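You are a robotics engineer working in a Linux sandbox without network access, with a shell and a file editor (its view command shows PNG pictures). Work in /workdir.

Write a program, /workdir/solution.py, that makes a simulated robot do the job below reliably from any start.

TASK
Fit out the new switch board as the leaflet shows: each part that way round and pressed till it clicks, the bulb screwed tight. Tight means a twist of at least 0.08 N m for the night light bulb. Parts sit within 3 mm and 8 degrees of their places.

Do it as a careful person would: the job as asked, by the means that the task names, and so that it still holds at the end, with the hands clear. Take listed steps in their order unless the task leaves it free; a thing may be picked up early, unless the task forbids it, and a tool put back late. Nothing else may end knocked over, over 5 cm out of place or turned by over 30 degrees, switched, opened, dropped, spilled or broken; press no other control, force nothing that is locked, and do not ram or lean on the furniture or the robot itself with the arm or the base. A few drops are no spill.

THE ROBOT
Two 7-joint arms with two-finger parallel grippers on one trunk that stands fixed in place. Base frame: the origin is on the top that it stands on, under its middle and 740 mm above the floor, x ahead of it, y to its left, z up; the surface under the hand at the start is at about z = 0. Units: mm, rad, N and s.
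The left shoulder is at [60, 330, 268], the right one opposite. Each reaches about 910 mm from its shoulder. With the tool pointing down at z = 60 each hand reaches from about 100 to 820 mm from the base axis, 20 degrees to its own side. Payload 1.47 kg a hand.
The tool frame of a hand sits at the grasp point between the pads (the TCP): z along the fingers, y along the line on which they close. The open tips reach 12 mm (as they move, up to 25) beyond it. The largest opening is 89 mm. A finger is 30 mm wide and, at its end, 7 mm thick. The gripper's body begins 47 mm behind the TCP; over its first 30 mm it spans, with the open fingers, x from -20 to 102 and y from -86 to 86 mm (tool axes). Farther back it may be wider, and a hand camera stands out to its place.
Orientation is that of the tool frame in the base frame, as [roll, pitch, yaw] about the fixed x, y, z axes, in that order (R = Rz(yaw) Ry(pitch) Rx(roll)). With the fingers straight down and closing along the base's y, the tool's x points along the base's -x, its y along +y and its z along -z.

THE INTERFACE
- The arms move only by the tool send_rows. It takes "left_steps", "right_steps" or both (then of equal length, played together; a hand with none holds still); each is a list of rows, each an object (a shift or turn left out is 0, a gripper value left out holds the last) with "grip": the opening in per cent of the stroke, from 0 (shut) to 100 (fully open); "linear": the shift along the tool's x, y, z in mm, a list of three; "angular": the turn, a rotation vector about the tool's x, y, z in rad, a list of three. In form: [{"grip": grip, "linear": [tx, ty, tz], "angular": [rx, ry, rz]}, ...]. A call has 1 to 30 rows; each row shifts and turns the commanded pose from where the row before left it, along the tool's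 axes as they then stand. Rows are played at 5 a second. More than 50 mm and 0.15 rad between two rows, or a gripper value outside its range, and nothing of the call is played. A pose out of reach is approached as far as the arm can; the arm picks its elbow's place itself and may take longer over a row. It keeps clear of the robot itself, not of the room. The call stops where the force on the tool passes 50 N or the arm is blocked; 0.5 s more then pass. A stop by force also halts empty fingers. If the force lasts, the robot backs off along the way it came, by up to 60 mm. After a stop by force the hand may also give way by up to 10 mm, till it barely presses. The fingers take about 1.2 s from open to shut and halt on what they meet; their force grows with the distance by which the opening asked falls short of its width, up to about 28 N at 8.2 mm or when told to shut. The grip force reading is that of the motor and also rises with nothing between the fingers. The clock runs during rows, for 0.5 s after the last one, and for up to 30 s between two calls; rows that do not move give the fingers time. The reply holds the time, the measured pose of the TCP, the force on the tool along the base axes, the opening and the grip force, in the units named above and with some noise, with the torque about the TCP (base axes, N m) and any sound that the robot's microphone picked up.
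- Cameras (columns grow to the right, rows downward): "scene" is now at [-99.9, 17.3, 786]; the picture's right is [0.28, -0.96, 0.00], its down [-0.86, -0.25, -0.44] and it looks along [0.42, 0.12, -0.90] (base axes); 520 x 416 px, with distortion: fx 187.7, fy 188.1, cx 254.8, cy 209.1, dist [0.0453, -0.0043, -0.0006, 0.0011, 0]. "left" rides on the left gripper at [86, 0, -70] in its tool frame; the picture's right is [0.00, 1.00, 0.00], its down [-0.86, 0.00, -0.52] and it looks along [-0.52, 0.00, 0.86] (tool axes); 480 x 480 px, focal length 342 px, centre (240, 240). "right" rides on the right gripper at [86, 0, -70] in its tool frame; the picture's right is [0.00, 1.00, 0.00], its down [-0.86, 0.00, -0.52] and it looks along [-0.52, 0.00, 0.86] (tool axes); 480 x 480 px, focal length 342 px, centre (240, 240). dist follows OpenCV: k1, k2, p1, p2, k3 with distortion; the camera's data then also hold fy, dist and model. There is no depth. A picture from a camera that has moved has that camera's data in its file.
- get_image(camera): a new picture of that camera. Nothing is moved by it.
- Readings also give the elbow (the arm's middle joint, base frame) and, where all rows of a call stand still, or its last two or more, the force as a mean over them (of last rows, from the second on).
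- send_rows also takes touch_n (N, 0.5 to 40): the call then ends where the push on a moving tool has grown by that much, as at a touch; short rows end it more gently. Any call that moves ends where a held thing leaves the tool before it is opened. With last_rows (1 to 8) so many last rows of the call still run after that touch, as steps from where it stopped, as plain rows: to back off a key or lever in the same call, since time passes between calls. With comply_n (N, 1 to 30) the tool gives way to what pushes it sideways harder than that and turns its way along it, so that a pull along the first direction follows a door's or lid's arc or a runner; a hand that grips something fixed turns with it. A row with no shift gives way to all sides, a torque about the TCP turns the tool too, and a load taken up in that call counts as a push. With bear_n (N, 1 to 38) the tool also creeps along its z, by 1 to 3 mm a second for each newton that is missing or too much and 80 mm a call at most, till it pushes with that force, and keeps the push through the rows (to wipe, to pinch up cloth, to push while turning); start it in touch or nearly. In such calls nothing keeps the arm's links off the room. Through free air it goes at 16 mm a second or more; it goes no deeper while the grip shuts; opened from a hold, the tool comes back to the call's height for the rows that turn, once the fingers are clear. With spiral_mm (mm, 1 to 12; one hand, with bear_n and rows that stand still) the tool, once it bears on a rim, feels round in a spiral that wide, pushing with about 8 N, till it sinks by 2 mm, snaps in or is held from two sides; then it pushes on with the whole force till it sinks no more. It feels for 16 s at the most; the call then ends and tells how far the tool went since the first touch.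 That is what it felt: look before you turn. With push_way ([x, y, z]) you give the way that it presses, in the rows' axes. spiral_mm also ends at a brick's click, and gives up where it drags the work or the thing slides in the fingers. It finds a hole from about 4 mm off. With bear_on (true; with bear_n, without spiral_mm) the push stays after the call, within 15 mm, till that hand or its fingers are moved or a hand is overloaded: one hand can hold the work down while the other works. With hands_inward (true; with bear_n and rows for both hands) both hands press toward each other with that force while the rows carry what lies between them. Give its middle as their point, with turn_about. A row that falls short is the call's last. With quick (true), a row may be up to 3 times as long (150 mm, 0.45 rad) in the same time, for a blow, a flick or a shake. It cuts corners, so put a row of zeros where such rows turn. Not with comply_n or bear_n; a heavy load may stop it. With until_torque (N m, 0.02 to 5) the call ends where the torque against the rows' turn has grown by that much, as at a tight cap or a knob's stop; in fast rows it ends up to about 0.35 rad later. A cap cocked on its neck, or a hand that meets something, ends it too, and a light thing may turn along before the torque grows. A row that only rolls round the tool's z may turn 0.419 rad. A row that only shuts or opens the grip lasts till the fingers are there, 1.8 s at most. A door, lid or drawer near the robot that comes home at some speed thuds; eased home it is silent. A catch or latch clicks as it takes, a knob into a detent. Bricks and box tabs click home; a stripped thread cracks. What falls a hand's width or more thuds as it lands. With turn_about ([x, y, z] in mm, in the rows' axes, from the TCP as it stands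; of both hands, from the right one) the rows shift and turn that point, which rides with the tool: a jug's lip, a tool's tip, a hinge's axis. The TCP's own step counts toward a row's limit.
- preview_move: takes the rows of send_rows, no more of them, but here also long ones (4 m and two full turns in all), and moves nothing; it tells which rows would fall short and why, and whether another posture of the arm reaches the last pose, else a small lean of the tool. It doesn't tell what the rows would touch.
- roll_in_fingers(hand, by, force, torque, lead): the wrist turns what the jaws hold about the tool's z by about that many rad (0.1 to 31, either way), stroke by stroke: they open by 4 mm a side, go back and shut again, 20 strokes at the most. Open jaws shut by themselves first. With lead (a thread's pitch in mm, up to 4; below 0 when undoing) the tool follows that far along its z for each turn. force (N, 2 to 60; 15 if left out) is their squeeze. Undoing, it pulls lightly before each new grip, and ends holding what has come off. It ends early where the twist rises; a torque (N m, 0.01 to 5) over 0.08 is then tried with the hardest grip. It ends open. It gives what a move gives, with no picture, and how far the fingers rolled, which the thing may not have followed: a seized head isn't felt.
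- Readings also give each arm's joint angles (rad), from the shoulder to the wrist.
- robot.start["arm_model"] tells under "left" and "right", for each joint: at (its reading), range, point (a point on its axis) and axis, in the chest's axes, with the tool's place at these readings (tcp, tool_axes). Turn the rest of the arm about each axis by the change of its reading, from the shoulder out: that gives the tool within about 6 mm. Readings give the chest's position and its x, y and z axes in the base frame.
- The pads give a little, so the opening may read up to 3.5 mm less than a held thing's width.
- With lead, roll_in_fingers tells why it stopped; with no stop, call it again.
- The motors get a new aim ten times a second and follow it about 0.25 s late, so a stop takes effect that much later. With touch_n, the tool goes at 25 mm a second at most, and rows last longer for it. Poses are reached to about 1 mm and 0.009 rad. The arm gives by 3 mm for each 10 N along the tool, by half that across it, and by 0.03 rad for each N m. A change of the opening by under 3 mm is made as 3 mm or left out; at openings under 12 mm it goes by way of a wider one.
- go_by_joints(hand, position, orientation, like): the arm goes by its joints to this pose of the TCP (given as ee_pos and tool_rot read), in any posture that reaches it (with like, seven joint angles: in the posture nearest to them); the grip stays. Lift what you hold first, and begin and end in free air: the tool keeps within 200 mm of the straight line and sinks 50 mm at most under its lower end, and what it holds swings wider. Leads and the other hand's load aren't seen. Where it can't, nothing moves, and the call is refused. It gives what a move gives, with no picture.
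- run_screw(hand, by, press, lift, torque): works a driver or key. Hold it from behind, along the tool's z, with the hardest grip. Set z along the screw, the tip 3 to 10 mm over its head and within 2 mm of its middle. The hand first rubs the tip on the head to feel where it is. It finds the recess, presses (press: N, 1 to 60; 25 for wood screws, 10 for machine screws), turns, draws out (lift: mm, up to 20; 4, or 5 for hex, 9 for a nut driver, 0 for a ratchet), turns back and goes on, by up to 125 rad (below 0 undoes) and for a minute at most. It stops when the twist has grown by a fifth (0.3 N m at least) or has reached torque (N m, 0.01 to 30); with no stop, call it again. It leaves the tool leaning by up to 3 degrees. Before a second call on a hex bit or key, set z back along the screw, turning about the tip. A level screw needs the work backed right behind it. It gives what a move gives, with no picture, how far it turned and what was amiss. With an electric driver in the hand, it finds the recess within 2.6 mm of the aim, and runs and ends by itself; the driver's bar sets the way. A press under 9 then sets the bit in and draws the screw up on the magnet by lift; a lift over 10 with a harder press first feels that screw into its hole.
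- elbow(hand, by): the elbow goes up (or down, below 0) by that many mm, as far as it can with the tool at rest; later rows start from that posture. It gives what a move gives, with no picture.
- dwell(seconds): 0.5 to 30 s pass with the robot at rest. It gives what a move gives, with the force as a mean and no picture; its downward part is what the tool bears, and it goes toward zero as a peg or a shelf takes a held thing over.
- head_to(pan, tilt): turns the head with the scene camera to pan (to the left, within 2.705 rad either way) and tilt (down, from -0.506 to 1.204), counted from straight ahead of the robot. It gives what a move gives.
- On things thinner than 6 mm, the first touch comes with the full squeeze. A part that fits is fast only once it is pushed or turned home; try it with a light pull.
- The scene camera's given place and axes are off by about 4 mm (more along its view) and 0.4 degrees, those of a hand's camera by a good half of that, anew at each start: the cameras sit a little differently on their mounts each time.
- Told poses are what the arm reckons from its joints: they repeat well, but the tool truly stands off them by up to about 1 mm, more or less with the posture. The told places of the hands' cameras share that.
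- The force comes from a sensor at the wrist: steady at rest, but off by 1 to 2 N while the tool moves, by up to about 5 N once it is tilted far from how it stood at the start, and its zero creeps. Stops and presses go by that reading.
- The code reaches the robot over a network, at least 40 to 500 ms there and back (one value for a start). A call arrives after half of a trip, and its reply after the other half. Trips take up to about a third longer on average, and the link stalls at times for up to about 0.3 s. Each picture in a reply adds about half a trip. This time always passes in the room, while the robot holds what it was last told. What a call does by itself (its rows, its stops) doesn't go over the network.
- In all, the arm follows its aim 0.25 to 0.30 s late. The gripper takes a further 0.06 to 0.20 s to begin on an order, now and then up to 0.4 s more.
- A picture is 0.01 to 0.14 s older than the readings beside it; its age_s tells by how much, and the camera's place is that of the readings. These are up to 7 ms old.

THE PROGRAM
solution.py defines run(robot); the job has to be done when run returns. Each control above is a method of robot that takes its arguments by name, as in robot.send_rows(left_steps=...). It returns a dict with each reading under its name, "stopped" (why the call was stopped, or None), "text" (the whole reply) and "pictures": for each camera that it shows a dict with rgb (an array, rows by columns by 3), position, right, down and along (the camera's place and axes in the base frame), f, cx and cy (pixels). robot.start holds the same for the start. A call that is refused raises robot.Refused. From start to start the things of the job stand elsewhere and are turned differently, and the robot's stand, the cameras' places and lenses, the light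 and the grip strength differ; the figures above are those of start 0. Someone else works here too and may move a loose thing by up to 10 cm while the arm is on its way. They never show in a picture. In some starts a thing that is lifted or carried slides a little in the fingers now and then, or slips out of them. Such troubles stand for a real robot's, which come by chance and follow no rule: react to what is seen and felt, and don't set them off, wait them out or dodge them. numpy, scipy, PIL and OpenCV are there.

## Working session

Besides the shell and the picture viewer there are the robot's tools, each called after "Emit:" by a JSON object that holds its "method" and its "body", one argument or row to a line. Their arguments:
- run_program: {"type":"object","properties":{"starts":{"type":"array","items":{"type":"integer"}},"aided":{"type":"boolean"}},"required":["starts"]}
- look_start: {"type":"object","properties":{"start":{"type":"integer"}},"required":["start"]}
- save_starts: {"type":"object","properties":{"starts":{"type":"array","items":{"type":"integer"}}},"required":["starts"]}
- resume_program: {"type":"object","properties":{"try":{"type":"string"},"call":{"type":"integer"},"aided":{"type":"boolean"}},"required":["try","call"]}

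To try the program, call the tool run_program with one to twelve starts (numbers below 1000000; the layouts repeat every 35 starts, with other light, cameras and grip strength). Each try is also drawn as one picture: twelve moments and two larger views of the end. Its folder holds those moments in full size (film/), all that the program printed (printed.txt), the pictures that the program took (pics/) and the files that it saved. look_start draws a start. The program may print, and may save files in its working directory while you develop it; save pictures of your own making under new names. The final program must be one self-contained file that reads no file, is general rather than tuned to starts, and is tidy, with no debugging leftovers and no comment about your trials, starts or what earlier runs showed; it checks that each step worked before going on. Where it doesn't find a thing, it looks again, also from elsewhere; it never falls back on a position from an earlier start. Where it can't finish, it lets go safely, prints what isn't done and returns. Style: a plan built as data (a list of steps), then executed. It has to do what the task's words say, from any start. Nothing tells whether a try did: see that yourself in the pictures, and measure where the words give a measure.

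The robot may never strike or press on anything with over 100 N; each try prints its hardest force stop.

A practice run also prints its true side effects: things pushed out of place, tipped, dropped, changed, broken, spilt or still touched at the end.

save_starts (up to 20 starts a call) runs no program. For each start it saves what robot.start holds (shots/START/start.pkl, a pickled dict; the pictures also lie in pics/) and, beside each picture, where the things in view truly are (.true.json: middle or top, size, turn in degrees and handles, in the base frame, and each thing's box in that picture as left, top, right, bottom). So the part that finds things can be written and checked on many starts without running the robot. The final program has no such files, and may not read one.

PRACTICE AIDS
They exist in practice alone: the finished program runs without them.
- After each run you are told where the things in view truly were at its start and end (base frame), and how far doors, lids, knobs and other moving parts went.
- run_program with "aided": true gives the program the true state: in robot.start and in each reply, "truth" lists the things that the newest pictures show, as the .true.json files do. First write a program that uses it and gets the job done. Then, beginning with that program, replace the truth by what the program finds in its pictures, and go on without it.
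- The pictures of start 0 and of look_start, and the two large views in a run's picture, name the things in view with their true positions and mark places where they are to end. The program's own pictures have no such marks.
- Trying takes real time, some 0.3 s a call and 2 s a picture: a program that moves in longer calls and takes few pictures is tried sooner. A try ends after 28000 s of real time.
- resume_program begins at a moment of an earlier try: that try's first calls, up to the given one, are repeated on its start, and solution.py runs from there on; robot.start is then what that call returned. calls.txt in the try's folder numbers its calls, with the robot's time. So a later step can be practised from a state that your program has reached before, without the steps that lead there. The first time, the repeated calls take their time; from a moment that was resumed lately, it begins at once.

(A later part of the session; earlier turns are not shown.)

View /workdir/v/a.png

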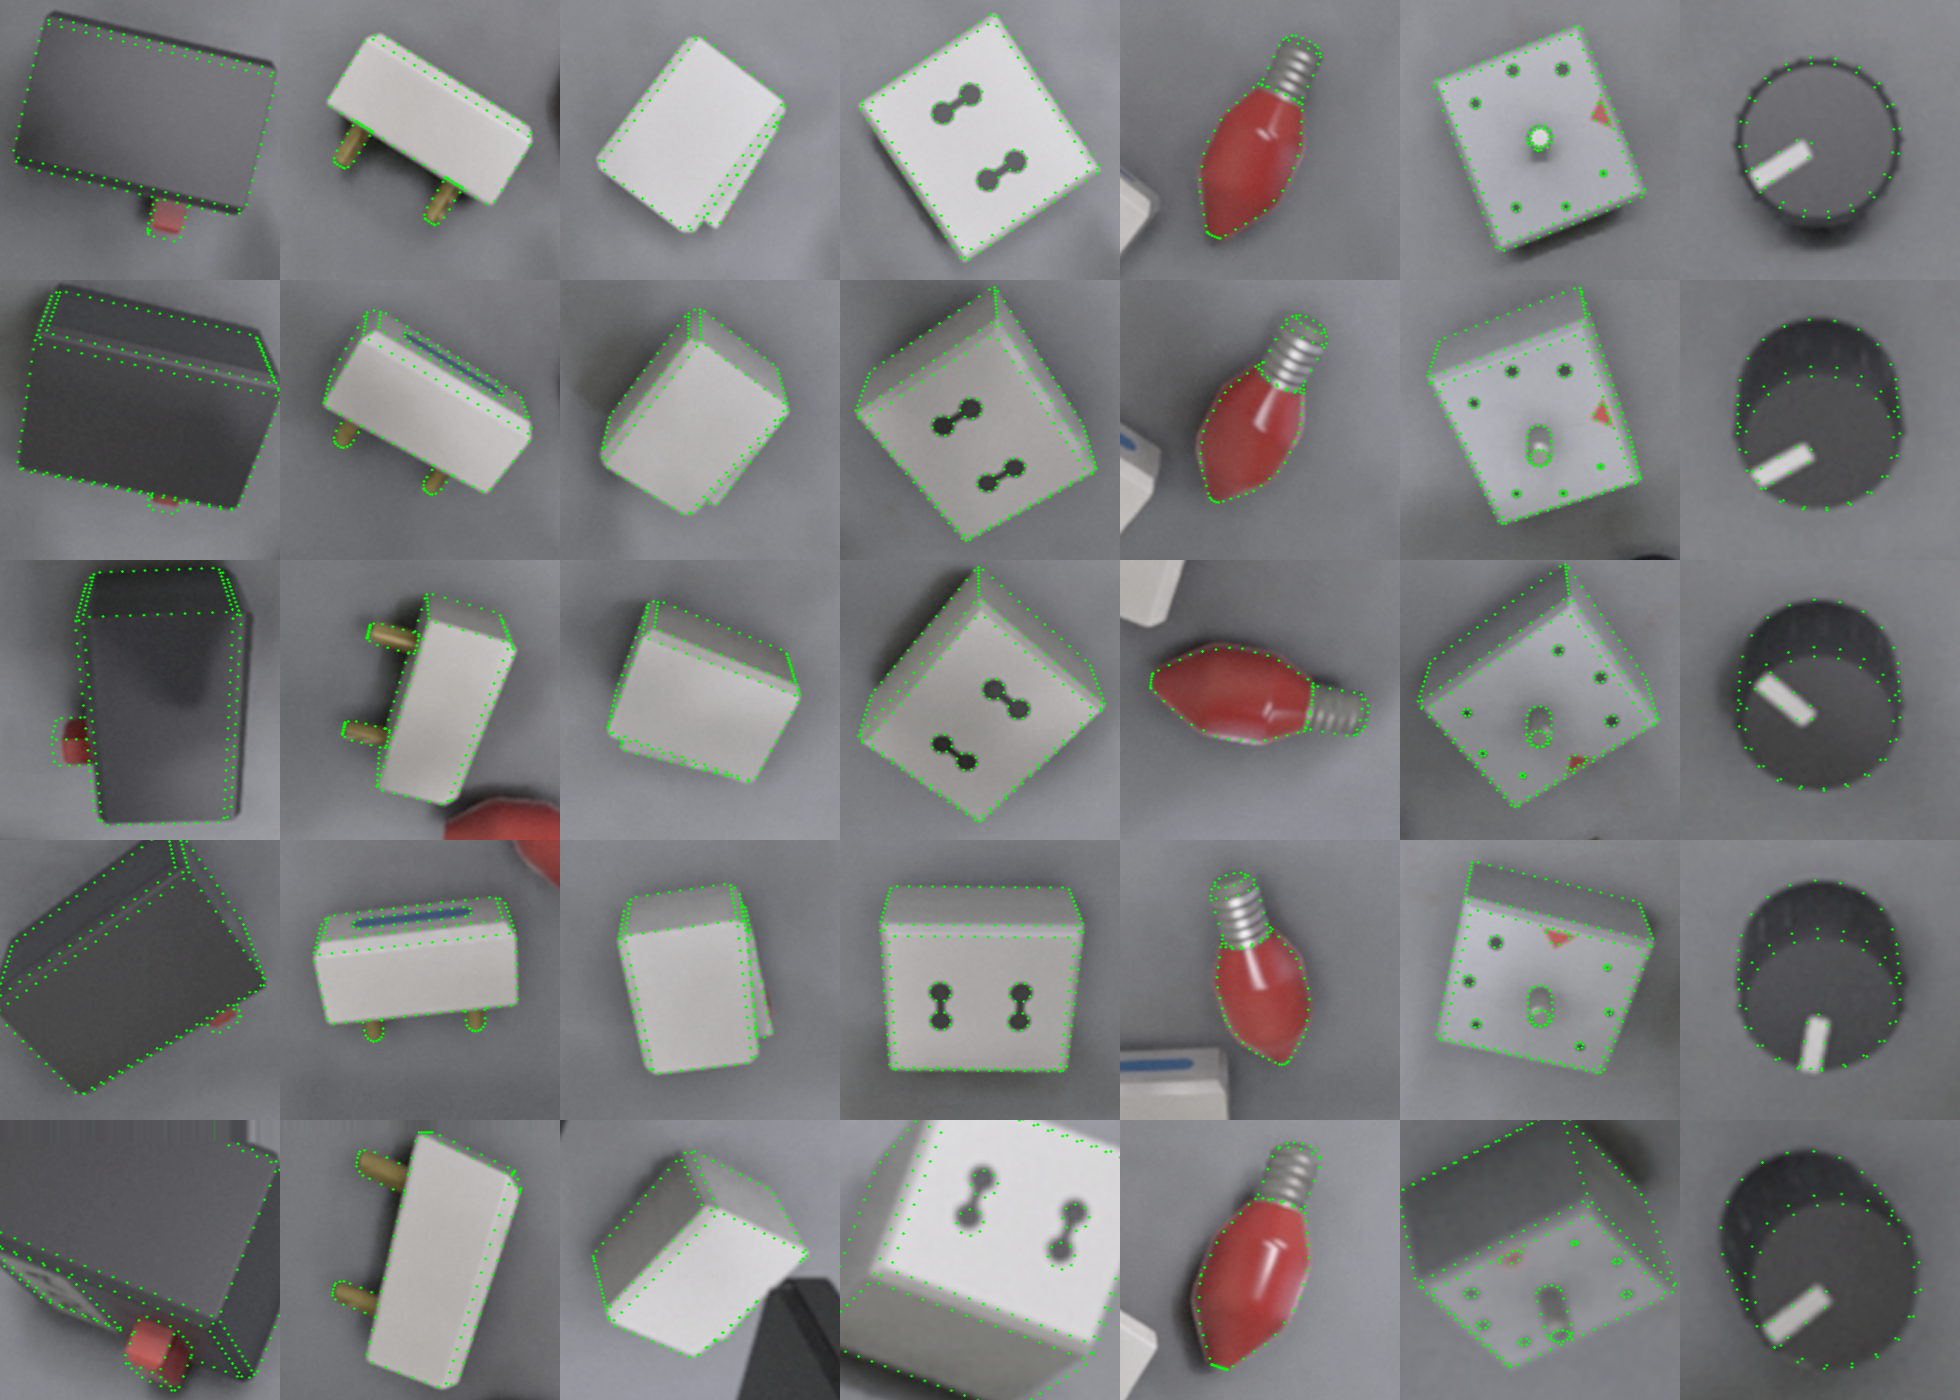

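```bash
cd /workdir && ls -la . src dev && cat src/a_head.py src/b_shapes.py
```

```text
.:
total 64
drwxr-xr-x  9 agent agent  4096 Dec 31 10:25 .
drwxr-xr-x 22 root  root   4096 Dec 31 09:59 ..
drwxr-xr-x  2 agent agent  4096 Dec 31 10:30 dev
drwxr-xr-x  2 agent agent  4096 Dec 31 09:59 pics
drwxr-xr-x  6 agent agent  4096 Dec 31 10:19 runs
drwxr-xr-x 36 agent agent  4096 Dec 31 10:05 shots
-rw-r--r--  1 agent agent  4427 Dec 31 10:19 solution.py
drwxr-xr-x  2 agent agent  4096 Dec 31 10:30 src
drwxr-xr-x  3 agent agent  4096 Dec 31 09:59 start0
-rw-r--r--  1 agent agent 18906 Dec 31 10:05 truth.txt
drwxr-xr-x  2 agent agent  4096 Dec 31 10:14 v

dev:
total 52
drwxr-xr-x 2 agent agent 4096 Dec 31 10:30 .
drwxr-xr-x 9 agent agent 4096 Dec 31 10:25 ..
-rw-r--r-- 1 agent agent 3448 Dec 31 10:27 ba.py
-rw-r--r-- 1 agent agent 2095 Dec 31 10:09 base0.py
-rw-r--r-- 1 agent agent 1012 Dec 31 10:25 kin0.py
-rw-r--r-- 1 agent agent 1980 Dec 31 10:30 lib.py
-rw-r--r-- 1 agent agent  658 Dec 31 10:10 mont.py
-rw-r--r-- 1 agent agent  612 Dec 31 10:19 t1.py
-rw-r--r-- 1 agent agent 1707 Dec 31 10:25 t2.py
-rw-r--r-- 1 agent agent 1261 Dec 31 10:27 t3.py
-rw-r--r-- 1 agent agent  863 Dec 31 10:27 t4.py
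-rw-r--r-- 1 agent agent 1648 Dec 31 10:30 t5.py
-rw-r--r-- 1 agent agent 3052 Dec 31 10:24 util.py

src:
total 44
drwxr-xr-x 2 agent agent  4096 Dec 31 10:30 .
drwxr-xr-x 9 agent agent  4096 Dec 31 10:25 ..
-rw-r--r-- 1 agent agent  2153 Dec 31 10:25 a_head.py
-rw-r--r-- 1 agent agent 13986 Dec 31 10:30 b_shapes.py
-rw-r--r-- 1 agent agent 15167 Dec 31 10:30 c_vision.py
"""Fit out the switch board as its leaflet shows.

The job is the list PLAN at the end of this file. Things are found by fitting models of their
shapes to the pictures of the hand cameras; grips and arm postures are chosen against a model of
the room; every part is pressed home by feel and then checked by eye.

Lengths are in mm, angles in rad, forces in N. A pose is a 4 x 4 matrix.
"""
import itertools
import math
from dataclasses import dataclass, field

import cv2
import numpy as np
from scipy import ndimage
from scipy.spatial import ConvexHull
from scipy.spatial.transform import Rotation


# ---------------------------------------------------------------------------- poses

X, Y, Z = np.eye(3)


class Trouble(Exception):
    """A step did not come out as it should."""


def unit(v):
    v = np.asarray(v, float)
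    return v / np.maximum(np.linalg.norm(v, axis=-1, keepdims=True), 1e-9)


def shift(x=0.0, y=0.0, z=0.0):
    T = np.eye(4)
    T[:3, 3] = x, y, z
    return T


def turn(vector):
    T = np.eye(4)
    T[:3, :3] = cv2.Rodrigues(np.asarray(vector, float))[0]
    return T


def axes(y, z, origin=(0, 0, 0)):
    """The pose with this z axis whose y axis is nearest to the given one."""
    z = unit(z)
    y = unit(y - z * np.dot(y, z))
    T = shift(*origin)
    T[:3, :3] = np.column_stack([np.cross(y, z), y, z])
    return T


def inverse(T):
    out = np.eye(4)
    out[:3, :3] = T[:3, :3].T
    out[:3, 3] = -T[:3, 3] @ T[:3, :3]
    return out


def carry(T, points):
    return np.asarray(points, float) @ T[:3, :3].T + T[:3, 3]


def nudge(twist):
    """The pose of a shift and a rotation vector, six numbers in all."""
    return shift(*twist[:3]) @ turn(twist[3:6])


def rotation_vector(T):
    return Rotation.from_matrix(T[..., :3, :3]).as_rotvec()


def gap(A, B):
    """Distance and angle between two poses."""
    cosine = (np.sum(A[:3, :3] * B[:3, :3]) - 1) / 2
    return float(np.linalg.norm(A[:3, 3] - B[:3, 3])), math.acos(np.clip(cosine, -1, 1))


def wrap(angle):
    return (angle + np.pi) % (2 * np.pi) - np.pi


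def heading(angle):
    return np.array([math.cos(angle), math.sin(angle), 0.0])


# ---------------------------------------------------------------------------- shapes

COLOURS = ("any", "white", "white side", "grey", "grey side", "black", "black side",
           "red", "brown", "brass", "blue", "beige", "spot")


def oblong(width, length, z, x=0.0, y=0.0):
    return np.array([[x + i * width / 2, y + j * length / 2, z]
                     for i, j in ((-1, -1), (1, -1), (1, 1), (-1, 1))])


def ring(radius, z, x=0.0, y=0.0, corners=20):
    return np.array([[x, y, z] + radius * heading(2 * np.pi * k / corners) for k in range(corners)])


def slab(width, length, low, high, x=0.0, y=0.0, foot=0.0, top=0.0):
    """Corners of a box whose lower and upper rims may be chamfered."""
    levels = ((foot, low), (0, low + foot), (0, high - top), (top, high))
    return np.vstack([oblong(width - 2 * cut, length - 2 * cut, z, x, y) for cut, z in levels])


def lathe(profile, x=0.0, y=0.0, corners=20):
    return np.vstack([ring(radius, z, x, y, corners) for radius, z in profile])


def along(a, b, pitch):
    """Points spread over a line, its direction, and the length that each point stands for."""
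    length = np.linalg.norm(b - a)
    count = max(1, round(length / pitch))
    return a + (b - a) * ((np.arange(count) + 0.5) / count)[:, None], unit(b - a), length / count


class Shape:
    """Convex solids with flat marks on them, sampled along their edges and over their faces."""

    def __init__(self, solids, marks=(), pitch=3.0):
        self.solids = [np.unique(points, axis=0) for _, points in solids]
        hulls = [ConvexHull(points) for points in self.solids]
        planes = [np.unique(hull.equations.round(4), axis=0) for hull in hulls]
        self.planes = np.vstack(planes)
        self.first_planes = np.cumsum([0] + [len(p) for p in planes[:-1]])
        self.corners = np.vstack(self.solids)
        self.middle = (self.corners.min(0) + self.corners.max(0)) / 2
        self.radius = np.linalg.norm(self.corners - self.middle, axis=1).max()
        marks = [(colour, p, unit(np.cross(p[1] - p[0], p[2] - p[1]))) for colour, p in marks]
        self._sample_edges(hulls, marks, pitch)
        self._sample_faces([colour for colour, _ in solids], hulls, marks, 2.2 * pitch)

    def _sample_edges(self, hulls, marks, pitch):
        lines = [(a, b, normal, normal) for _, polygon, normal in marks
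                 for a, b in zip(polygon, np.roll(polygon, -1, 0))]
        for hull in hulls:
            normals = hull.equations[:, :3]
            for (i, k), j in np.ndenumerate(hull.neighbors):
                if i < j and normals[i] @ normals[j] < 0.9999:
                    lines.append((*hull.points[np.delete(hull.simplices[i], k)], normals[i], normals[j]))
        samples = []
        for a, b, one, other in lines:
            points, way, length = along(a, b, pitch)
            samples += [(point, way, length, one, other) for point in points]
        self.edge, self.way, self.length, self.one, self.other = map(np.array, zip(*samples))
        bend = np.sum(self.one * self.other, 1)
        self.drawn = bend > 0.99995
        self.rounded = (bend > 0.78) & ~self.drawn

    def _sample_faces(self, colours, hulls, marks, pitch):
        samples = []
        for colour, hull in zip(colours, hulls):
            a, b, c = hull.points[hull.simplices].transpose(1, 0, 2)
            areas = np.cumsum(np.linalg.norm(np.cross(b - a, c - a), axis=1)) / 2
            k = np.arange(max(12, int(areas[-1] / pitch ** 2))) + 0.5
            face = np.searchsorted(areas, k / len(k) * areas[-1])
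            u, v = np.sqrt(k * 0.7549 % 1)[:, None], (k * 0.5698 % 1)[:, None]
            points = a[face] * (1 - u) + u * (b[face] * (1 - v) + c[face] * v)
            bare = np.ones(len(k), bool)
            for _, polygon, normal in marks:
                inward = np.cross(normal, unit(np.roll(polygon, -1, 0) - polygon))
                inside = (np.einsum("nki,ki->nk", points[:, None] - polygon, inward) > -1).all(1)
                bare &= ~(inside & (abs((points - polygon[0]) @ normal) < 0.5))
            samples += [(p, n, areas[-1] / len(k), COLOURS.index(colour))
                        for p, n in zip(points[bare], hull.equations[face[bare], :3])]
        for colour, polygon, normal in marks:
            area = np.cross(polygon, np.roll(polygon, -1, 0)).sum(0) @ normal / 2
            points = (polygon[::max(1, len(polygon) // 4)] + 2 * polygon.mean(0)) / 3
            samples += [(p, normal, area / len(points), COLOURS.index(colour)) for p in points]
        self.face, self.normal, self.area, self.colour = map(np.array, zip(*samples))

    def hides(self, points, eye, grow):
        """Which points cannot be seen from the eye for the solids, grown by so much."""
        normals, offsets = self.planes[:, :3], self.planes[:, 3] - grow
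        at_point, at_eye = points @ normals.T + offsets, normals @ eye + offsets
        slope = at_point - at_eye
        crossing = at_point / np.where(slope == 0, 1e-9, slope)
        enter = np.maximum.reduceat(np.where(slope >= 0, crossing, 0), self.first_planes, 1)
        leave = np.minimum.reduceat(np.where(slope < 0, crossing, 1), self.first_planes, 1)
        return (np.maximum(enter, 0) < np.minimum(leave, 1)).any(1)

    def edges_seen(self, eye):
        """Indices of the edge samples that show from the eye, and how much each of them counts."""
        sight = eye - self.edge
        one, other = np.sum(sight * self.one, 1) > 0, np.sum(sight * self.other, 1) > 0
        outline = one != other
        seen = np.flatnonzero(outline | (one & ~self.rounded))
        seen = seen[~self.hides(self.edge[seen], eye, -0.3)]
        return seen, self.length[seen] * np.where(outline | self.drawn, 1.0, 0.4)[seen]

    def faces_seen(self, eye):
        """Indices of the face samples that show from the eye, and their apparent areas."""
        facing = np.sum(unit(eye - self.face) * self.normal, 1)
        seen = np.flatnonzero(facing > 0.1)
        seen = seen[~self.hides(self.face[seen], eye, -0.3)]
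        return seen, self.area[seen] * facing[seen]


UPRIGHT = np.eye(4)
ON_SIDE = turn(-Y * np.pi / 2)
ON_OTHER_SIDE = turn(Y * np.pi / 2)
ON_END = turn(X * np.pi / 2)
ON_OTHER_END = turn(-X * np.pi / 2)
UPSIDE_DOWN = turn(Y * np.pi)


@dataclass(eq=False)
class Kind:
    """A sort of thing. Its axes are those of the board once it is fitted."""
    name: str
    shape: Shape
    rests: tuple = (UPRIGHT,)       # the ways in which it usually lies
    odd_rests: tuple = ()           # other ways in which it can lie
    repeats: int = 1                # it looks the same so many times in a turn about z; 0: round
    body: tuple = ()                # where it may be gripped: width, length, lowest and highest z
    is_round: bool = False
    entry: float = 10.0             # how deep it goes into its seat
    press_at: tuple = ()            # the points on it that are pressed


def socket_marks():
    return [("spot", ring(2.8, 30, x, y, 8)) for x in (-9.5, 9.5) for y in (-4, 4)]


def dial_marks():
    dots = zip((40, 0, -40, -140, 180, 140), (0.8, 1.0, 1.2, 1.4, 1.6, 1.8))
    pointer = np.array([[-3.8, 17.6, 30], [0, 13.5, 30], [3.8, 17.6, 30]])
    return [("red", pointer)] + [("spot", ring(radius, 30, *18 * heading(np.radians(angle))[:2], 6))
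                                 for angle, radius in dots]


def on_rocker(points):
    return points + np.outer(32.5 + 0.1 * points[:, 1], Z)


def on_leaflet(points):
    return carry(shift(0, -96, 0) @ turn(X * np.radians(62)), points)


BOARD_TOP = 20.0
POCKET_FLOOR = 10.0
BACK_ROW, FRONT_ROW = 37.5, -42.5
MODULE_WIDTHS = {-85: 24, -43: 24, 12: 46, 78: 46}

BOARD = Kind("board", Shape(
    [("beige", slab(250, 165, 0, BOARD_TOP)),
     ("black", lathe([(19, 20), (19, 22)], 78, BACK_ROW)),
     ("black", lathe([(14, 22), (14, 38)], 78, BACK_ROW))]
    + [("white", slab(24, 54, BOARD_TOP, 34, x, BACK_ROW)) for x in (-33, 14)]
    + [("beige", slab(22, 24, 0, 3, x)) for x in (-136, 136)],
    [("spot", oblong(34.8, 56.8, BOARD_TOP, -88, BACK_ROW)), ("any", ring(6.3, 38, 78, BACK_ROW, 12))]
    + [("spot", oblong(width + 0.8, 40.8, BOARD_TOP, x, FRONT_ROW)) for x, width in MODULE_WIDTHS.items()]
    + [("spot", oblong(6.4, 6.4, 34, x, BACK_ROW + y)) for x in (-33, 14) for y in (-14, 14)],
    pitch=6.0))
LEAFLET = Kind("leaflet", Shape(
    [("any", np.vstack([on_leaflet(oblong(420, 300, 0, 0, 150)), [[-210, 96, 0], [210, 96, 0]]]))],
    pitch=15.0))
BLOCK = Kind("parts block", Shape([("brown", slab(170, 80, 0, 24))], pitch=6.0), repeats=2)
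BREAKER = Kind("circuit breaker", Shape(
    [("black", slab(34, 56, 0, 36, foot=2, top=2)), ("red", slab(12, 8, 36, 46.5, 0, -12))],
    [("white", oblong(28, 18, 36, 0, 14))]),
    rests=(ON_SIDE,), odd_rests=(UPRIGHT, ON_OTHER_SIDE, ON_END, ON_OTHER_END, turn(X * 2.86)),
    body=(34, 56, 0, 36), press_at=((0, 8, 36),))
FUSE = Kind("fuse carrier", Shape(
    [("white", slab(20, 48, 0, 22, top=2.5))]
    + [("brass", lathe([(1.7, -12), (2.6, -10.5), (2.6, 0)], 0, y, 12)) for y in (-14, 14)],
    [("blue", oblong(6, 29, 22))]),
    rests=(ON_SIDE, UPRIGHT), odd_rests=(ON_END, UPSIDE_DOWN, turn(-Y * 2.16)), repeats=2,
    body=(20, 48, 0, 22), entry=12.0, press_at=((0, 0, 22),))
SWITCH = Kind("switch module", Shape(
    [("white", slab(24, 40, 0, 30, foot=2, top=2)),
     ("white", np.vstack([oblong(17, 30, 30), on_rocker(oblong(17, 30, 0))]))],
    [("red", on_rocker(oblong(10, 4.5, 0, 0, 10.5)))]),
    rests=(ON_SIDE,), odd_rests=(UPRIGHT, ON_OTHER_SIDE, ON_END, ON_OTHER_END, UPSIDE_DOWN),
    body=(24, 40, 0, 30))
SOCKET = Kind("socket module", Shape([("white", slab(46, 40, 0, 30, foot=2, top=2))], socket_marks()),
              odd_rests=(ON_SIDE, ON_END, UPSIDE_DOWN), repeats=2,
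              body=(46, 40, 0, 30), press_at=((0, 0, 30),))
FAN = Kind("fan speed module", Shape(
    [("grey", slab(46, 40, 0, 30, foot=2, top=2)), ("any", lathe([(3, 30), (3, 40), (2.2, 41)], corners=12))],
    dial_marks()),
    odd_rests=(ON_SIDE, ON_OTHER_SIDE, ON_END, ON_OTHER_END), body=(46, 40, 0, 30))
FRAME = Kind("face frame", Shape(
    [("brown", slab(226, 56, 0, 15))],
    [("any", oblong(width + 1.2, 41.2, 15, x)) for x, width in MODULE_WIDTHS.items()], pitch=5.0),
    odd_rests=(ON_END, ON_OTHER_END), body=(226, 56, 0, 15), entry=20.0)
KNOB = Kind("fan speed knob", Shape(
    [("black", lathe([(12.7, 0), (12, 16), (11, 17)]))], [("white", oblong(3, 9.5, 17, 0, 6.2))]),
    odd_rests=(ON_SIDE, UPSIDE_DOWN), body=(25, 25, 0, 17), is_round=True, press_at=((0, 0, 17),))
BULB = Kind("night light bulb", Shape(
    [("red", lathe([(6.5, 15), (11, 26), (12, 36), (9, 46), (2, 56)], corners=16)),
     ("any", lathe([(4, 0), (5.7, 2), (5.7, 15)], corners=12))]),
    rests=(turn(-Y * 1.605), UPRIGHT), repeats=0, body=(24, 24, 26, 44), is_round=True, entry=12.0)
PARTS = (BREAKER, FUSE, SWITCH, SOCKET, FAN, FRAME, KNOB, BULB)


@dataclass(eq=False)
class Thing:
    kind: Kind
    pose: np.ndarray
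    zoom: float = 0.0               # pixels to the mm of the best look at it
    match: float = 0.0              # how well it matched then, up to 1
    fitted: bool = False

    @property
    def middle(self):
        return carry(self.pose, self.kind.shape.middle)

    def hides(self, points, eye, grow=1.0):
        back = inverse(self.pose)
        return self.kind.shape.hides(carry(back, points), carry(back, eye), grow)


def lying(kind, rest, place, yaw, floor=0.0):
    """The pose of a thing that lies in the given way with its middle over a place."""
    T = turn(Z * yaw) @ rest
    middle = carry(T, kind.shape.middle)
    return shift(place[0] - middle[0], place[1] - middle[1], floor - carry(T, kind.shape.corners)[:, 2].min()) @ T


# ---------------------------------------------------------------------------- the gripper's shape

STROKE = 88.8
PAD_WIDTH, PAD_LENGTH, PAD_THICKNESS = 32.0, 40.0, 6.4


def tip_reach(opening):
    """How far the finger tips reach beyond the TCP; the fingers swing on 55 mm links."""
    return math.sqrt(55 ** 2 - (opening / 2 - 9) ** 2) - 29.8


def fingers(opening):
    """The fingers as the hand's own camera sees them."""
    tip, solids = tip_reach(opening), []
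    for side in (-1, 1):
        inner = side * opening / 2
        solids += [slab(PAD_WIDTH, PAD_THICKNESS, tip - PAD_LENGTH, tip, 0, inner + side * PAD_THICKNESS / 2),
                   slab(17, 7, tip - PAD_LENGTH, tip - 8, 0, inner + side * 9.5),
                   np.vstack([oblong(30, 16, tip - PAD_LENGTH, 0, inner + side * 10),
                              oblong(30, 38, tip - 72, 0, inner * 0.6 + side * 32)])]
    return Kind("fingers", Shape([("any", points) for points in solids], pitch=40.0))


def hand_balls(opening):
    """Balls (x, y, z, radius) that fill the hand, in the tool's frame; the pads come first."""
    tip, half, r = tip_reach(opening), opening / 2, PAD_THICKNESS / 2
    balls = []
    for side in (-1, 1):
        balls += [(x, side * (half + r), tip - back, r)
                  for x in np.linspace(r - PAD_WIDTH / 2, PAD_WIDTH / 2 - r, 7)
                  for back in np.linspace(r, PAD_LENGTH - r, 8) if abs(x) > 12 or back < 9]
    for side in (-1, 1):
        balls += [(x, side * (half + 9), tip - back, 4.3) for x in (-4.5, 4.5) for back in range(13, 41, 6)]
        balls += [(x, side * (half + 11), tip - 47, 7) for x in (-8, 0, 8)]
        balls += [(0, side * (half + out), tip - back, 11) for out, back in ((24, 60), (36, 72))]
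    balls += [(x, y, -60, 14) for x in (-10, 10) for y in range(-40, 41, 16)]
    balls += [(0, y, z, radius) for y in (-25, 0, 25) for z, radius in ((-82, 30), (-108, 34), (-135, 38))]
    balls += [(-48, y, z, 11) for y in (-7, 7) for z in (-92, -109)]
    balls += [(x, y, z, 9) for y in (-6, 6) for x, z in ((85, -81), (94, -75), (100, -85), (90, -90))]
    balls += [(70, 0, -100, 9), (52, 0, -112, 9), (0, 0, -170, 45), (0, 0, -215, 42), (0, 0, -255, 42)]
    return np.array(balls, float)
```

```bash
cd /workdir && cat src/c_vision.py
```

```text
# ---------------------------------------------------------------------------- pictures

def told_camera(picture):
    return axes(np.array(picture["down"]), picture["along"], picture["position"])


def blur(image, sigma):
    return cv2.GaussianBlur(image, (0, 0), sigma)


def ramp(value, no, yes):
    """-1 where the value says no, 1 where it says yes."""
    return np.clip(2 * (value - no) / (yes - no) - 1, -1, 1)


class View:
    """A picture with its camera, worked up into maps of edges and colours."""

    def __init__(self, picture, pose):
        self.rgb = np.ascontiguousarray(picture["rgb"], np.uint8)
        self.told = told_camera(picture)
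        self.pose = pose
        self.focal = np.array([picture["f"], picture.get("fy", picture["f"])])
        self.centre = np.array([picture["cx"], picture["cy"]]) - 0.5
        self.bulge = picture["dist"][:2] if picture.get("dist") is not None else None
        self.size = np.array(self.rgb.shape[1::-1])
        self.free = np.zeros(self.rgb.shape[:2], bool)      # where the robot is not in the way
        self.free[3:-9, 3:-3] = True
        self.screens = []                                   # things close to the lens
        self.light = blur((self.rgb.astype(np.float32) / 255) ** 2.2, 0.6)
        self.log = np.log(blur(self.rgb.astype(np.float32), 0.8) + 14)
        dx, dy = (cv2.Sobel(self.log, cv2.CV_32F, *order, scale=1 / 8) for order in ((1, 0), (0, 1)))
        xx, yy, xy = ((a * b) @ np.full(3, 1 / 3, np.float32) for a, b in ((dx, dx), (dy, dy), (dx, dy)))
        self.contrast = np.sqrt(xx + yy)
        self.faint = max(0.022, 3 * float(np.median(self.contrast[::3, ::3])))
        self._grain = {0: np.dstack([xx - yy, 2 * xy]) / (xx + yy + self.faint ** 2)[..., None]}
        self.colours = None

    @property
    def eye(self):
        return self.pose[:3, 3]

    def zoom(self, point):
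        return self.focal[0] / max(np.linalg.norm(point - self.eye), 1.0)

    def project(self, local):
        """Pixels of points given in the camera's frame."""
        flat = local[..., :2] / np.maximum(local[..., 2:], 1.0)
        if self.bulge is not None:
            r2 = np.minimum(np.sum(flat ** 2, -1, keepdims=True), 4.0)
            flat = flat * (1 + self.bulge[0] * r2 + self.bulge[1] * r2 ** 2)
        return flat * self.focal + self.centre

    def pixels(self, points):
        return self.project((points - self.eye) @ self.pose[:3, :3])

    def index(self, pixels):
        """Flat indices of pixels; those outside the picture fall on its rim, which is never free."""
        u = np.clip(pixels[..., 0] + 0.5, 0, self.size[0] - 1).astype(np.intp)
        v = np.clip(pixels[..., 1] + 0.5, 0, self.size[1] - 1).astype(np.intp)
        return v * self.size[0] + u

    def ground(self, pixels, z):
        """The points at height z that these pixels show."""
        flat = bent = (pixels - self.centre) / self.focal
        for _ in range(0 if self.bulge is None else 4):
            r2 = np.sum(flat ** 2, -1, keepdims=True)
            flat = bent / (1 + self.bulge[0] * r2 + self.bulge[1] * r2 ** 2)
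        rays = flat @ self.pose[:3, :2].T + self.pose[:3, 2]
        return self.eye + rays * (z - self.eye[2]) / np.minimum(rays[..., 2:], -1e-3)

    def ground_map(self, z):
        return self.ground(np.dstack(np.meshgrid(*map(np.arange, self.size))), z)

    def unhidden(self, points, others=()):
        clear = np.ones(len(points), bool)
        for thing in (*self.screens, *others):
            sight, offset = unit(points - self.eye), thing.middle - self.eye
            near = offset @ offset - (sight @ offset) ** 2 < (thing.kind.shape.radius + 3) ** 2
            if near.any():
                clear[near] &= ~thing.hides(points[near], self.eye, 0.0 if thing in self.screens else 1.0)
        return clear

    def shows(self, points, others=()):
        return self.free.ravel()[self.index(self.pixels(points))] & self.unhidden(points, others)

    def cover(self, things, margin=0):
        """The pixels that these things take up."""
        mask = np.zeros(self.free.shape, np.uint8)
        for thing in things:
            for solid in thing.kind.shape.solids:
                local = carry(inverse(self.pose) @ thing.pose, solid)
                ahead = local[:, 2] > 10
                if ahead.any():
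                    a, b = local[ahead, None], local[None, ~ahead]
                    cuts = a + (b - a) * (a[..., 2:] - 10) / (a[..., 2:] - b[..., 2:])
                    pixels = self.project(np.vstack([local[ahead], cuts.reshape(-1, 3)]))
                    cv2.fillConvexPoly(mask, cv2.convexHull(pixels.round().astype(np.int32)), 1)
        return cv2.dilate(mask, cv2.getStructuringElement(cv2.MORPH_ELLIPSE, (2 * margin + 1,) * 2)) > 0

    def block_out(self, balls):
        """Mark the pixels that these balls take up as not free."""
        grid = np.dstack(np.meshgrid(*(np.arange(1.5, n, 4) for n in self.size)))
        rays = unit(self.ground(grid, self.eye[2] - 1) - self.eye).astype(np.float32)
        offsets = balls[:, :3] - self.eye
        limit = np.sqrt(np.maximum(np.sum(offsets ** 2, 1) - balls[:, 3] ** 2, 1))
        hit = (rays @ offsets.T.astype(np.float32) > limit).any(-1).astype(np.uint8)
        self.free &= cv2.resize(hit, tuple(map(int, self.size))) == 0

    def grain(self, sigma):
        """The edges as vectors at twice their angle, smeared over so many pixels."""
        level = round(2 * math.log2(max(sigma, 0.7) / 0.7))
        if level not in self._grain:
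            sigma = 0.7 * 2 ** (level / 2)
            self._grain[level] = blur(self._grain[0], sigma) * math.hypot(1, sigma / 2.2)
        return self._grain[level].reshape(-1, 2)

    def sort_colours(self, bench, bench_colour):
        """Rate every pixel for each colour, as against the bare bench nearby."""
        red, green, blue = cv2.split(self.log - bench_colour.astype(np.float32))
        self.redness, self.yellowness = a, b = red - green, green - blue
        shade = (red + green + blue) / 3
        bare = (bench & (abs(shade) < 0.3) & (abs(a) < 0.05) & (abs(b) < 0.06))[::8, ::8].astype(np.float32)
        nearby = blur(shade[::8, ::8] * bare, 5) / (blur(bare, 5) + 0.02)
        self.shade = shade = shade - cv2.resize(nearby, tuple(map(int, self.size)))
        plain = np.minimum(ramp(abs(a), 0.16, 0.08), ramp(abs(b - 0.04), 0.24, 0.14))
        every = np.minimum.reduce
        maps = {
            "any": np.zeros_like(shade),
            "white": every([plain, ramp(shade, 0.1, 0.35)]),
            "white side": every([plain, ramp(shade, -0.8, -0.4),
                                 0.6 * np.maximum(ramp(b, 0, 0.07), ramp(shade, 0, 0.3))]),
            "grey": every([plain, ramp(shade, 0.0, 0.18), ramp(b, 0.1, 0.03)]),
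            "grey side": every([plain, ramp(shade, -1.0, -0.6), 0.3 * ramp(abs(shade), 0, 0.15)]),
            "black": every([plain, ramp(shade, 0.25, -0.4)]),
            "black side": every([plain, ramp(shade, -0.15, -0.55)]),
            "red": every([ramp(a, 0.05, 0.3), ramp(a - 2 * b, -0.15, 0.15)]),
            "brown": every([ramp(a, 0.1, 0.25), ramp(b, 0.03, 0.14), ramp(a, 0.9, 0.6)]),
            "brass": ramp(b, 0.05, 0.25),
            "blue": ramp(a - b * -1, 0.0, -0.3),
            "beige": every([ramp(b, 0.1, 0.2), ramp(a - b, 0.05, -0.05), ramp(shade, -0.7, -0.3)]),
            "spot": ramp(shade - cv2.dilate(shade, np.ones((15, 15), np.uint8)), 0.0, -0.3),
        }
        maps["spot"] = np.maximum(maps["spot"], ramp(shade, 0.2, -0.3))
        self.colours = (np.array([maps[name] for name in COLOURS]) * self.free).reshape(len(COLOURS), -1)

    def find_edges(self, pixels, across, reach):
        """Offset and contrast of the likeliest edge on a short line through each pixel."""
        offsets = np.arange(-reach - 1, reach + 1.01, 0.5)
        line = (pixels[:, None] + across[:, None] * offsets[:, None]).astype(np.float32)
        aside = (across[:, None, ::-1] * [1.2, -1.2]).astype(np.float32)
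        light = sum(cv2.remap(self.light, line + k * aside, None, cv2.INTER_CUBIC,
                              borderMode=cv2.BORDER_REPLICATE) for k in (-1, 0, 1)) / 3
        slope = np.linalg.norm(light[:, 2:] - light[:, :-2], axis=-1)
        contrast = slope / (2.2 * np.linalg.norm(light[:, 1:-1], axis=-1) + 0.04)
        peak = (slope[:, 1:-1] >= slope[:, 2:]) & (slope[:, 1:-1] >= slope[:, :-2])
        merit = peak * np.sqrt(contrast[:, 1:-1]) * np.exp(-(offsets[2:-2] / reach) ** 2)
        row, k = np.arange(len(pixels)), merit.argmax(1) + 1
        before, at, after = slope[row, k - 1], slope[row, k], slope[row, k + 1]
        fine = np.clip(0.25 * (before - after) / (before - 2 * at + after - 1e-9), -0.5, 0.5)
        return offsets[k + 1] + fine, contrast[row, k] * peak[row, k - 1]


# ---------------------------------------------------------------------------- fitting shapes

TELLING = np.array([3.0 if name in ("red", "blue", "brass") else 1.0 for name in COLOURS])
SIDE_OF = np.array([COLOURS.index(name + " side") if name + " side" in COLOURS else k
                    for k, name in enumerate(COLOURS)])


def edge_samples(view, shape, pose, others):
    """Points of the shape's edges that show, their normals in the picture, and their weights."""
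    seen, weight = shape.edges_seen(carry(inverse(pose), view.eye))
    points = carry(pose, shape.edge[seen])
    step = view.pixels(points + shape.way[seen] @ pose[:3, :3].T) - view.pixels(points)
    weight = weight * np.minimum(np.linalg.norm(step, axis=1) / view.zoom(carry(pose, shape.middle)), 1)
    keep = view.unhidden(points, others)
    return points[keep], unit(step[keep, ::-1] * [1, -1]), weight[keep]


def face_samples(view, shape, pose, others):
    """Points of the shape's faces that show, their colours, and their weights."""
    seen, area = shape.faces_seen(carry(inverse(pose), view.eye))
    points, colour = carry(pose, shape.face[seen]), shape.colour[seen]
    weight = area / 8 * np.where(colour == shape.colour[0], 1, TELLING[colour]) * (colour > 0)
    colour = np.where(shape.normal[seen] @ pose[2, :3] < 0.6, SIDE_OF[colour], colour)
    keep = view.unhidden(points, others)
    return points[keep], colour[keep], weight[keep]


def scan(views, shape, poses, shifts, step, others=()):
    """Try every pose at every shift; gives (score, pose) for the best shift of each, best first."""
    found = []
    shifts = shifts[:, None].astype(np.float32)
    for pose in poses:
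        score = np.zeros(len(shifts))
        for view in views:
            points, across, weight = (a[::2] for a in edge_samples(view, shape, pose, others))
            index = view.index(view.pixels(points + shifts))
            wanted = np.column_stack([across[:, 0] ** 2 - across[:, 1] ** 2, 2 * across[:, 0] * across[:, 1]])
            grain = view.grain(0.6 * step * view.zoom(carry(pose, shape.middle)))[index]
            agree = grain[..., 0] * wanted[:, 0] + grain[..., 1] * wanted[:, 1]
            score += ((agree - 0.3) * view.free.ravel()[index]) @ weight * 2
            points, colour, weight = face_samples(view, shape, pose, others)
            score += view.colours[colour, view.index(view.pixels(points + shifts))] @ weight
        best = score.argmax()
        found.append((score[best], shift(*shifts[best, 0]) @ pose))
    return sorted(found, key=lambda entry: -entry[0])


def disc(radius, step, a=X, b=Y):
    """Shifts on a grid within a circle in the plane of a and b."""
    ticks = np.arange(-int(radius / step), int(radius / step) + 1) * step
    return np.array([u * a + v * b for u in ticks for v in ticks if math.hypot(u, v) <= radius + step / 2])


def adjust(views, shape, place, spread, reaches, others=()):
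    """Fit unknowns, zero at first and about as large as spread, to the edges in the views.

    place(x, view) gives the poses of the shape and of the camera for the unknowns x.
    """
    spread = np.asarray(spread, float)
    x = np.zeros(len(spread))
    for reach in reaches:
        normal, right = np.eye(len(x)), -x
        for view in views:
            pose, view.pose = place(x * spread, view)
            points, across, weight = edge_samples(view, shape, pose, others)
            if len(points) < 4:
                continue
            pixels, own = view.pixels(points), carry(inverse(pose), points)
            offset, contrast = view.find_edges(pixels, across, reach)
            weight = weight / weight.max() * view.free.ravel()[view.index(pixels)]
            weight *= contrast ** 2 / (contrast ** 2 + (2 * view.faint) ** 2)
            weight *= 1 / (1 + (offset / (0.3 * reach)) ** 2) / (0.4 * reach) ** 2
            slopes = np.zeros((len(points), len(x)))
            for k in np.flatnonzero(spread):
                moved, camera = place((x + 0.01 * np.eye(len(x))[k]) * spread, view)
                slopes[:, k] = np.sum((view.project(carry(inverse(camera) @ moved, own)) - pixels) * across, 1) / 0.01
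            normal += slopes.T @ (slopes * weight[:, None])
            right = right + slopes.T @ (offset * weight)
        x = x + np.linalg.solve(normal, right)
    for view in views:
        view.pose = place(x * spread, view)[1]
    return x * spread


FLAT = (5, 5, 0, 0, 0, 0.2)                 # a thing that lies on a known surface
TUMBLED = (5, 5, 5, 0.2, 0.2, 0.2)
COARSE_TO_FINE = (5, 5, 3.5, 3.5, 2.5, 2, 1.5, 1.5)


def refine(views, shape, pose, spread, others=(), reaches=COARSE_TO_FINE, frame=UPRIGHT):
    """The pose that fits the edges, moved about the shape's middle along the axes of frame."""
    pivot = frame.copy()
    pivot[:3, 3] = carry(pose, shape.middle)
    rest = inverse(pivot) @ pose
    x = adjust(views, shape, lambda x, view: (pivot @ nudge(x) @ rest, view.pose), spread, reaches, others)
    return pivot @ nudge(x) @ rest


@dataclass
class Rating:
    score: float        # the weight of evidence
    edges: float        # the share of the edges that are there
    colours: float      # how well the colours agree, -1 to 1
    shown: float        # the share of the shape that is in sight

    @property
    def match(self):
        return 0.65 * self.edges + 0.35 * self.colours


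def rate(view, shape, pose, others=()):
    """How well the picture bears out that the shape is at this pose."""
    whole = shape.faces_seen(carry(inverse(pose), view.eye))[0]
    points, colour, area = face_samples(view, shape, pose, others)
    index = view.index(view.pixels(points))
    free = view.free.ravel()[index]
    colours, area = view.colours[colour, index] @ area, area @ free
    points, across, length = edge_samples(view, shape, pose, others)
    if len(points) < 4:
        return Rating(0.0, 0.0, 0.0, 0.0)
    pixels = view.pixels(points)
    length = length * view.free.ravel()[view.index(pixels)]
    offset, contrast = view.find_edges(pixels, across, 2.0)
    edges = (contrast ** 2 / (contrast ** 2 + view.faint ** 2) * np.exp(-(offset / 1.5) ** 2)) @ length
    return Rating(1.5 * (edges - 0.4 * length.sum()) + colours, edges / (length.sum() + 1), colours / (area + 1),
                  free.sum() / max(len(whole), 1))
```

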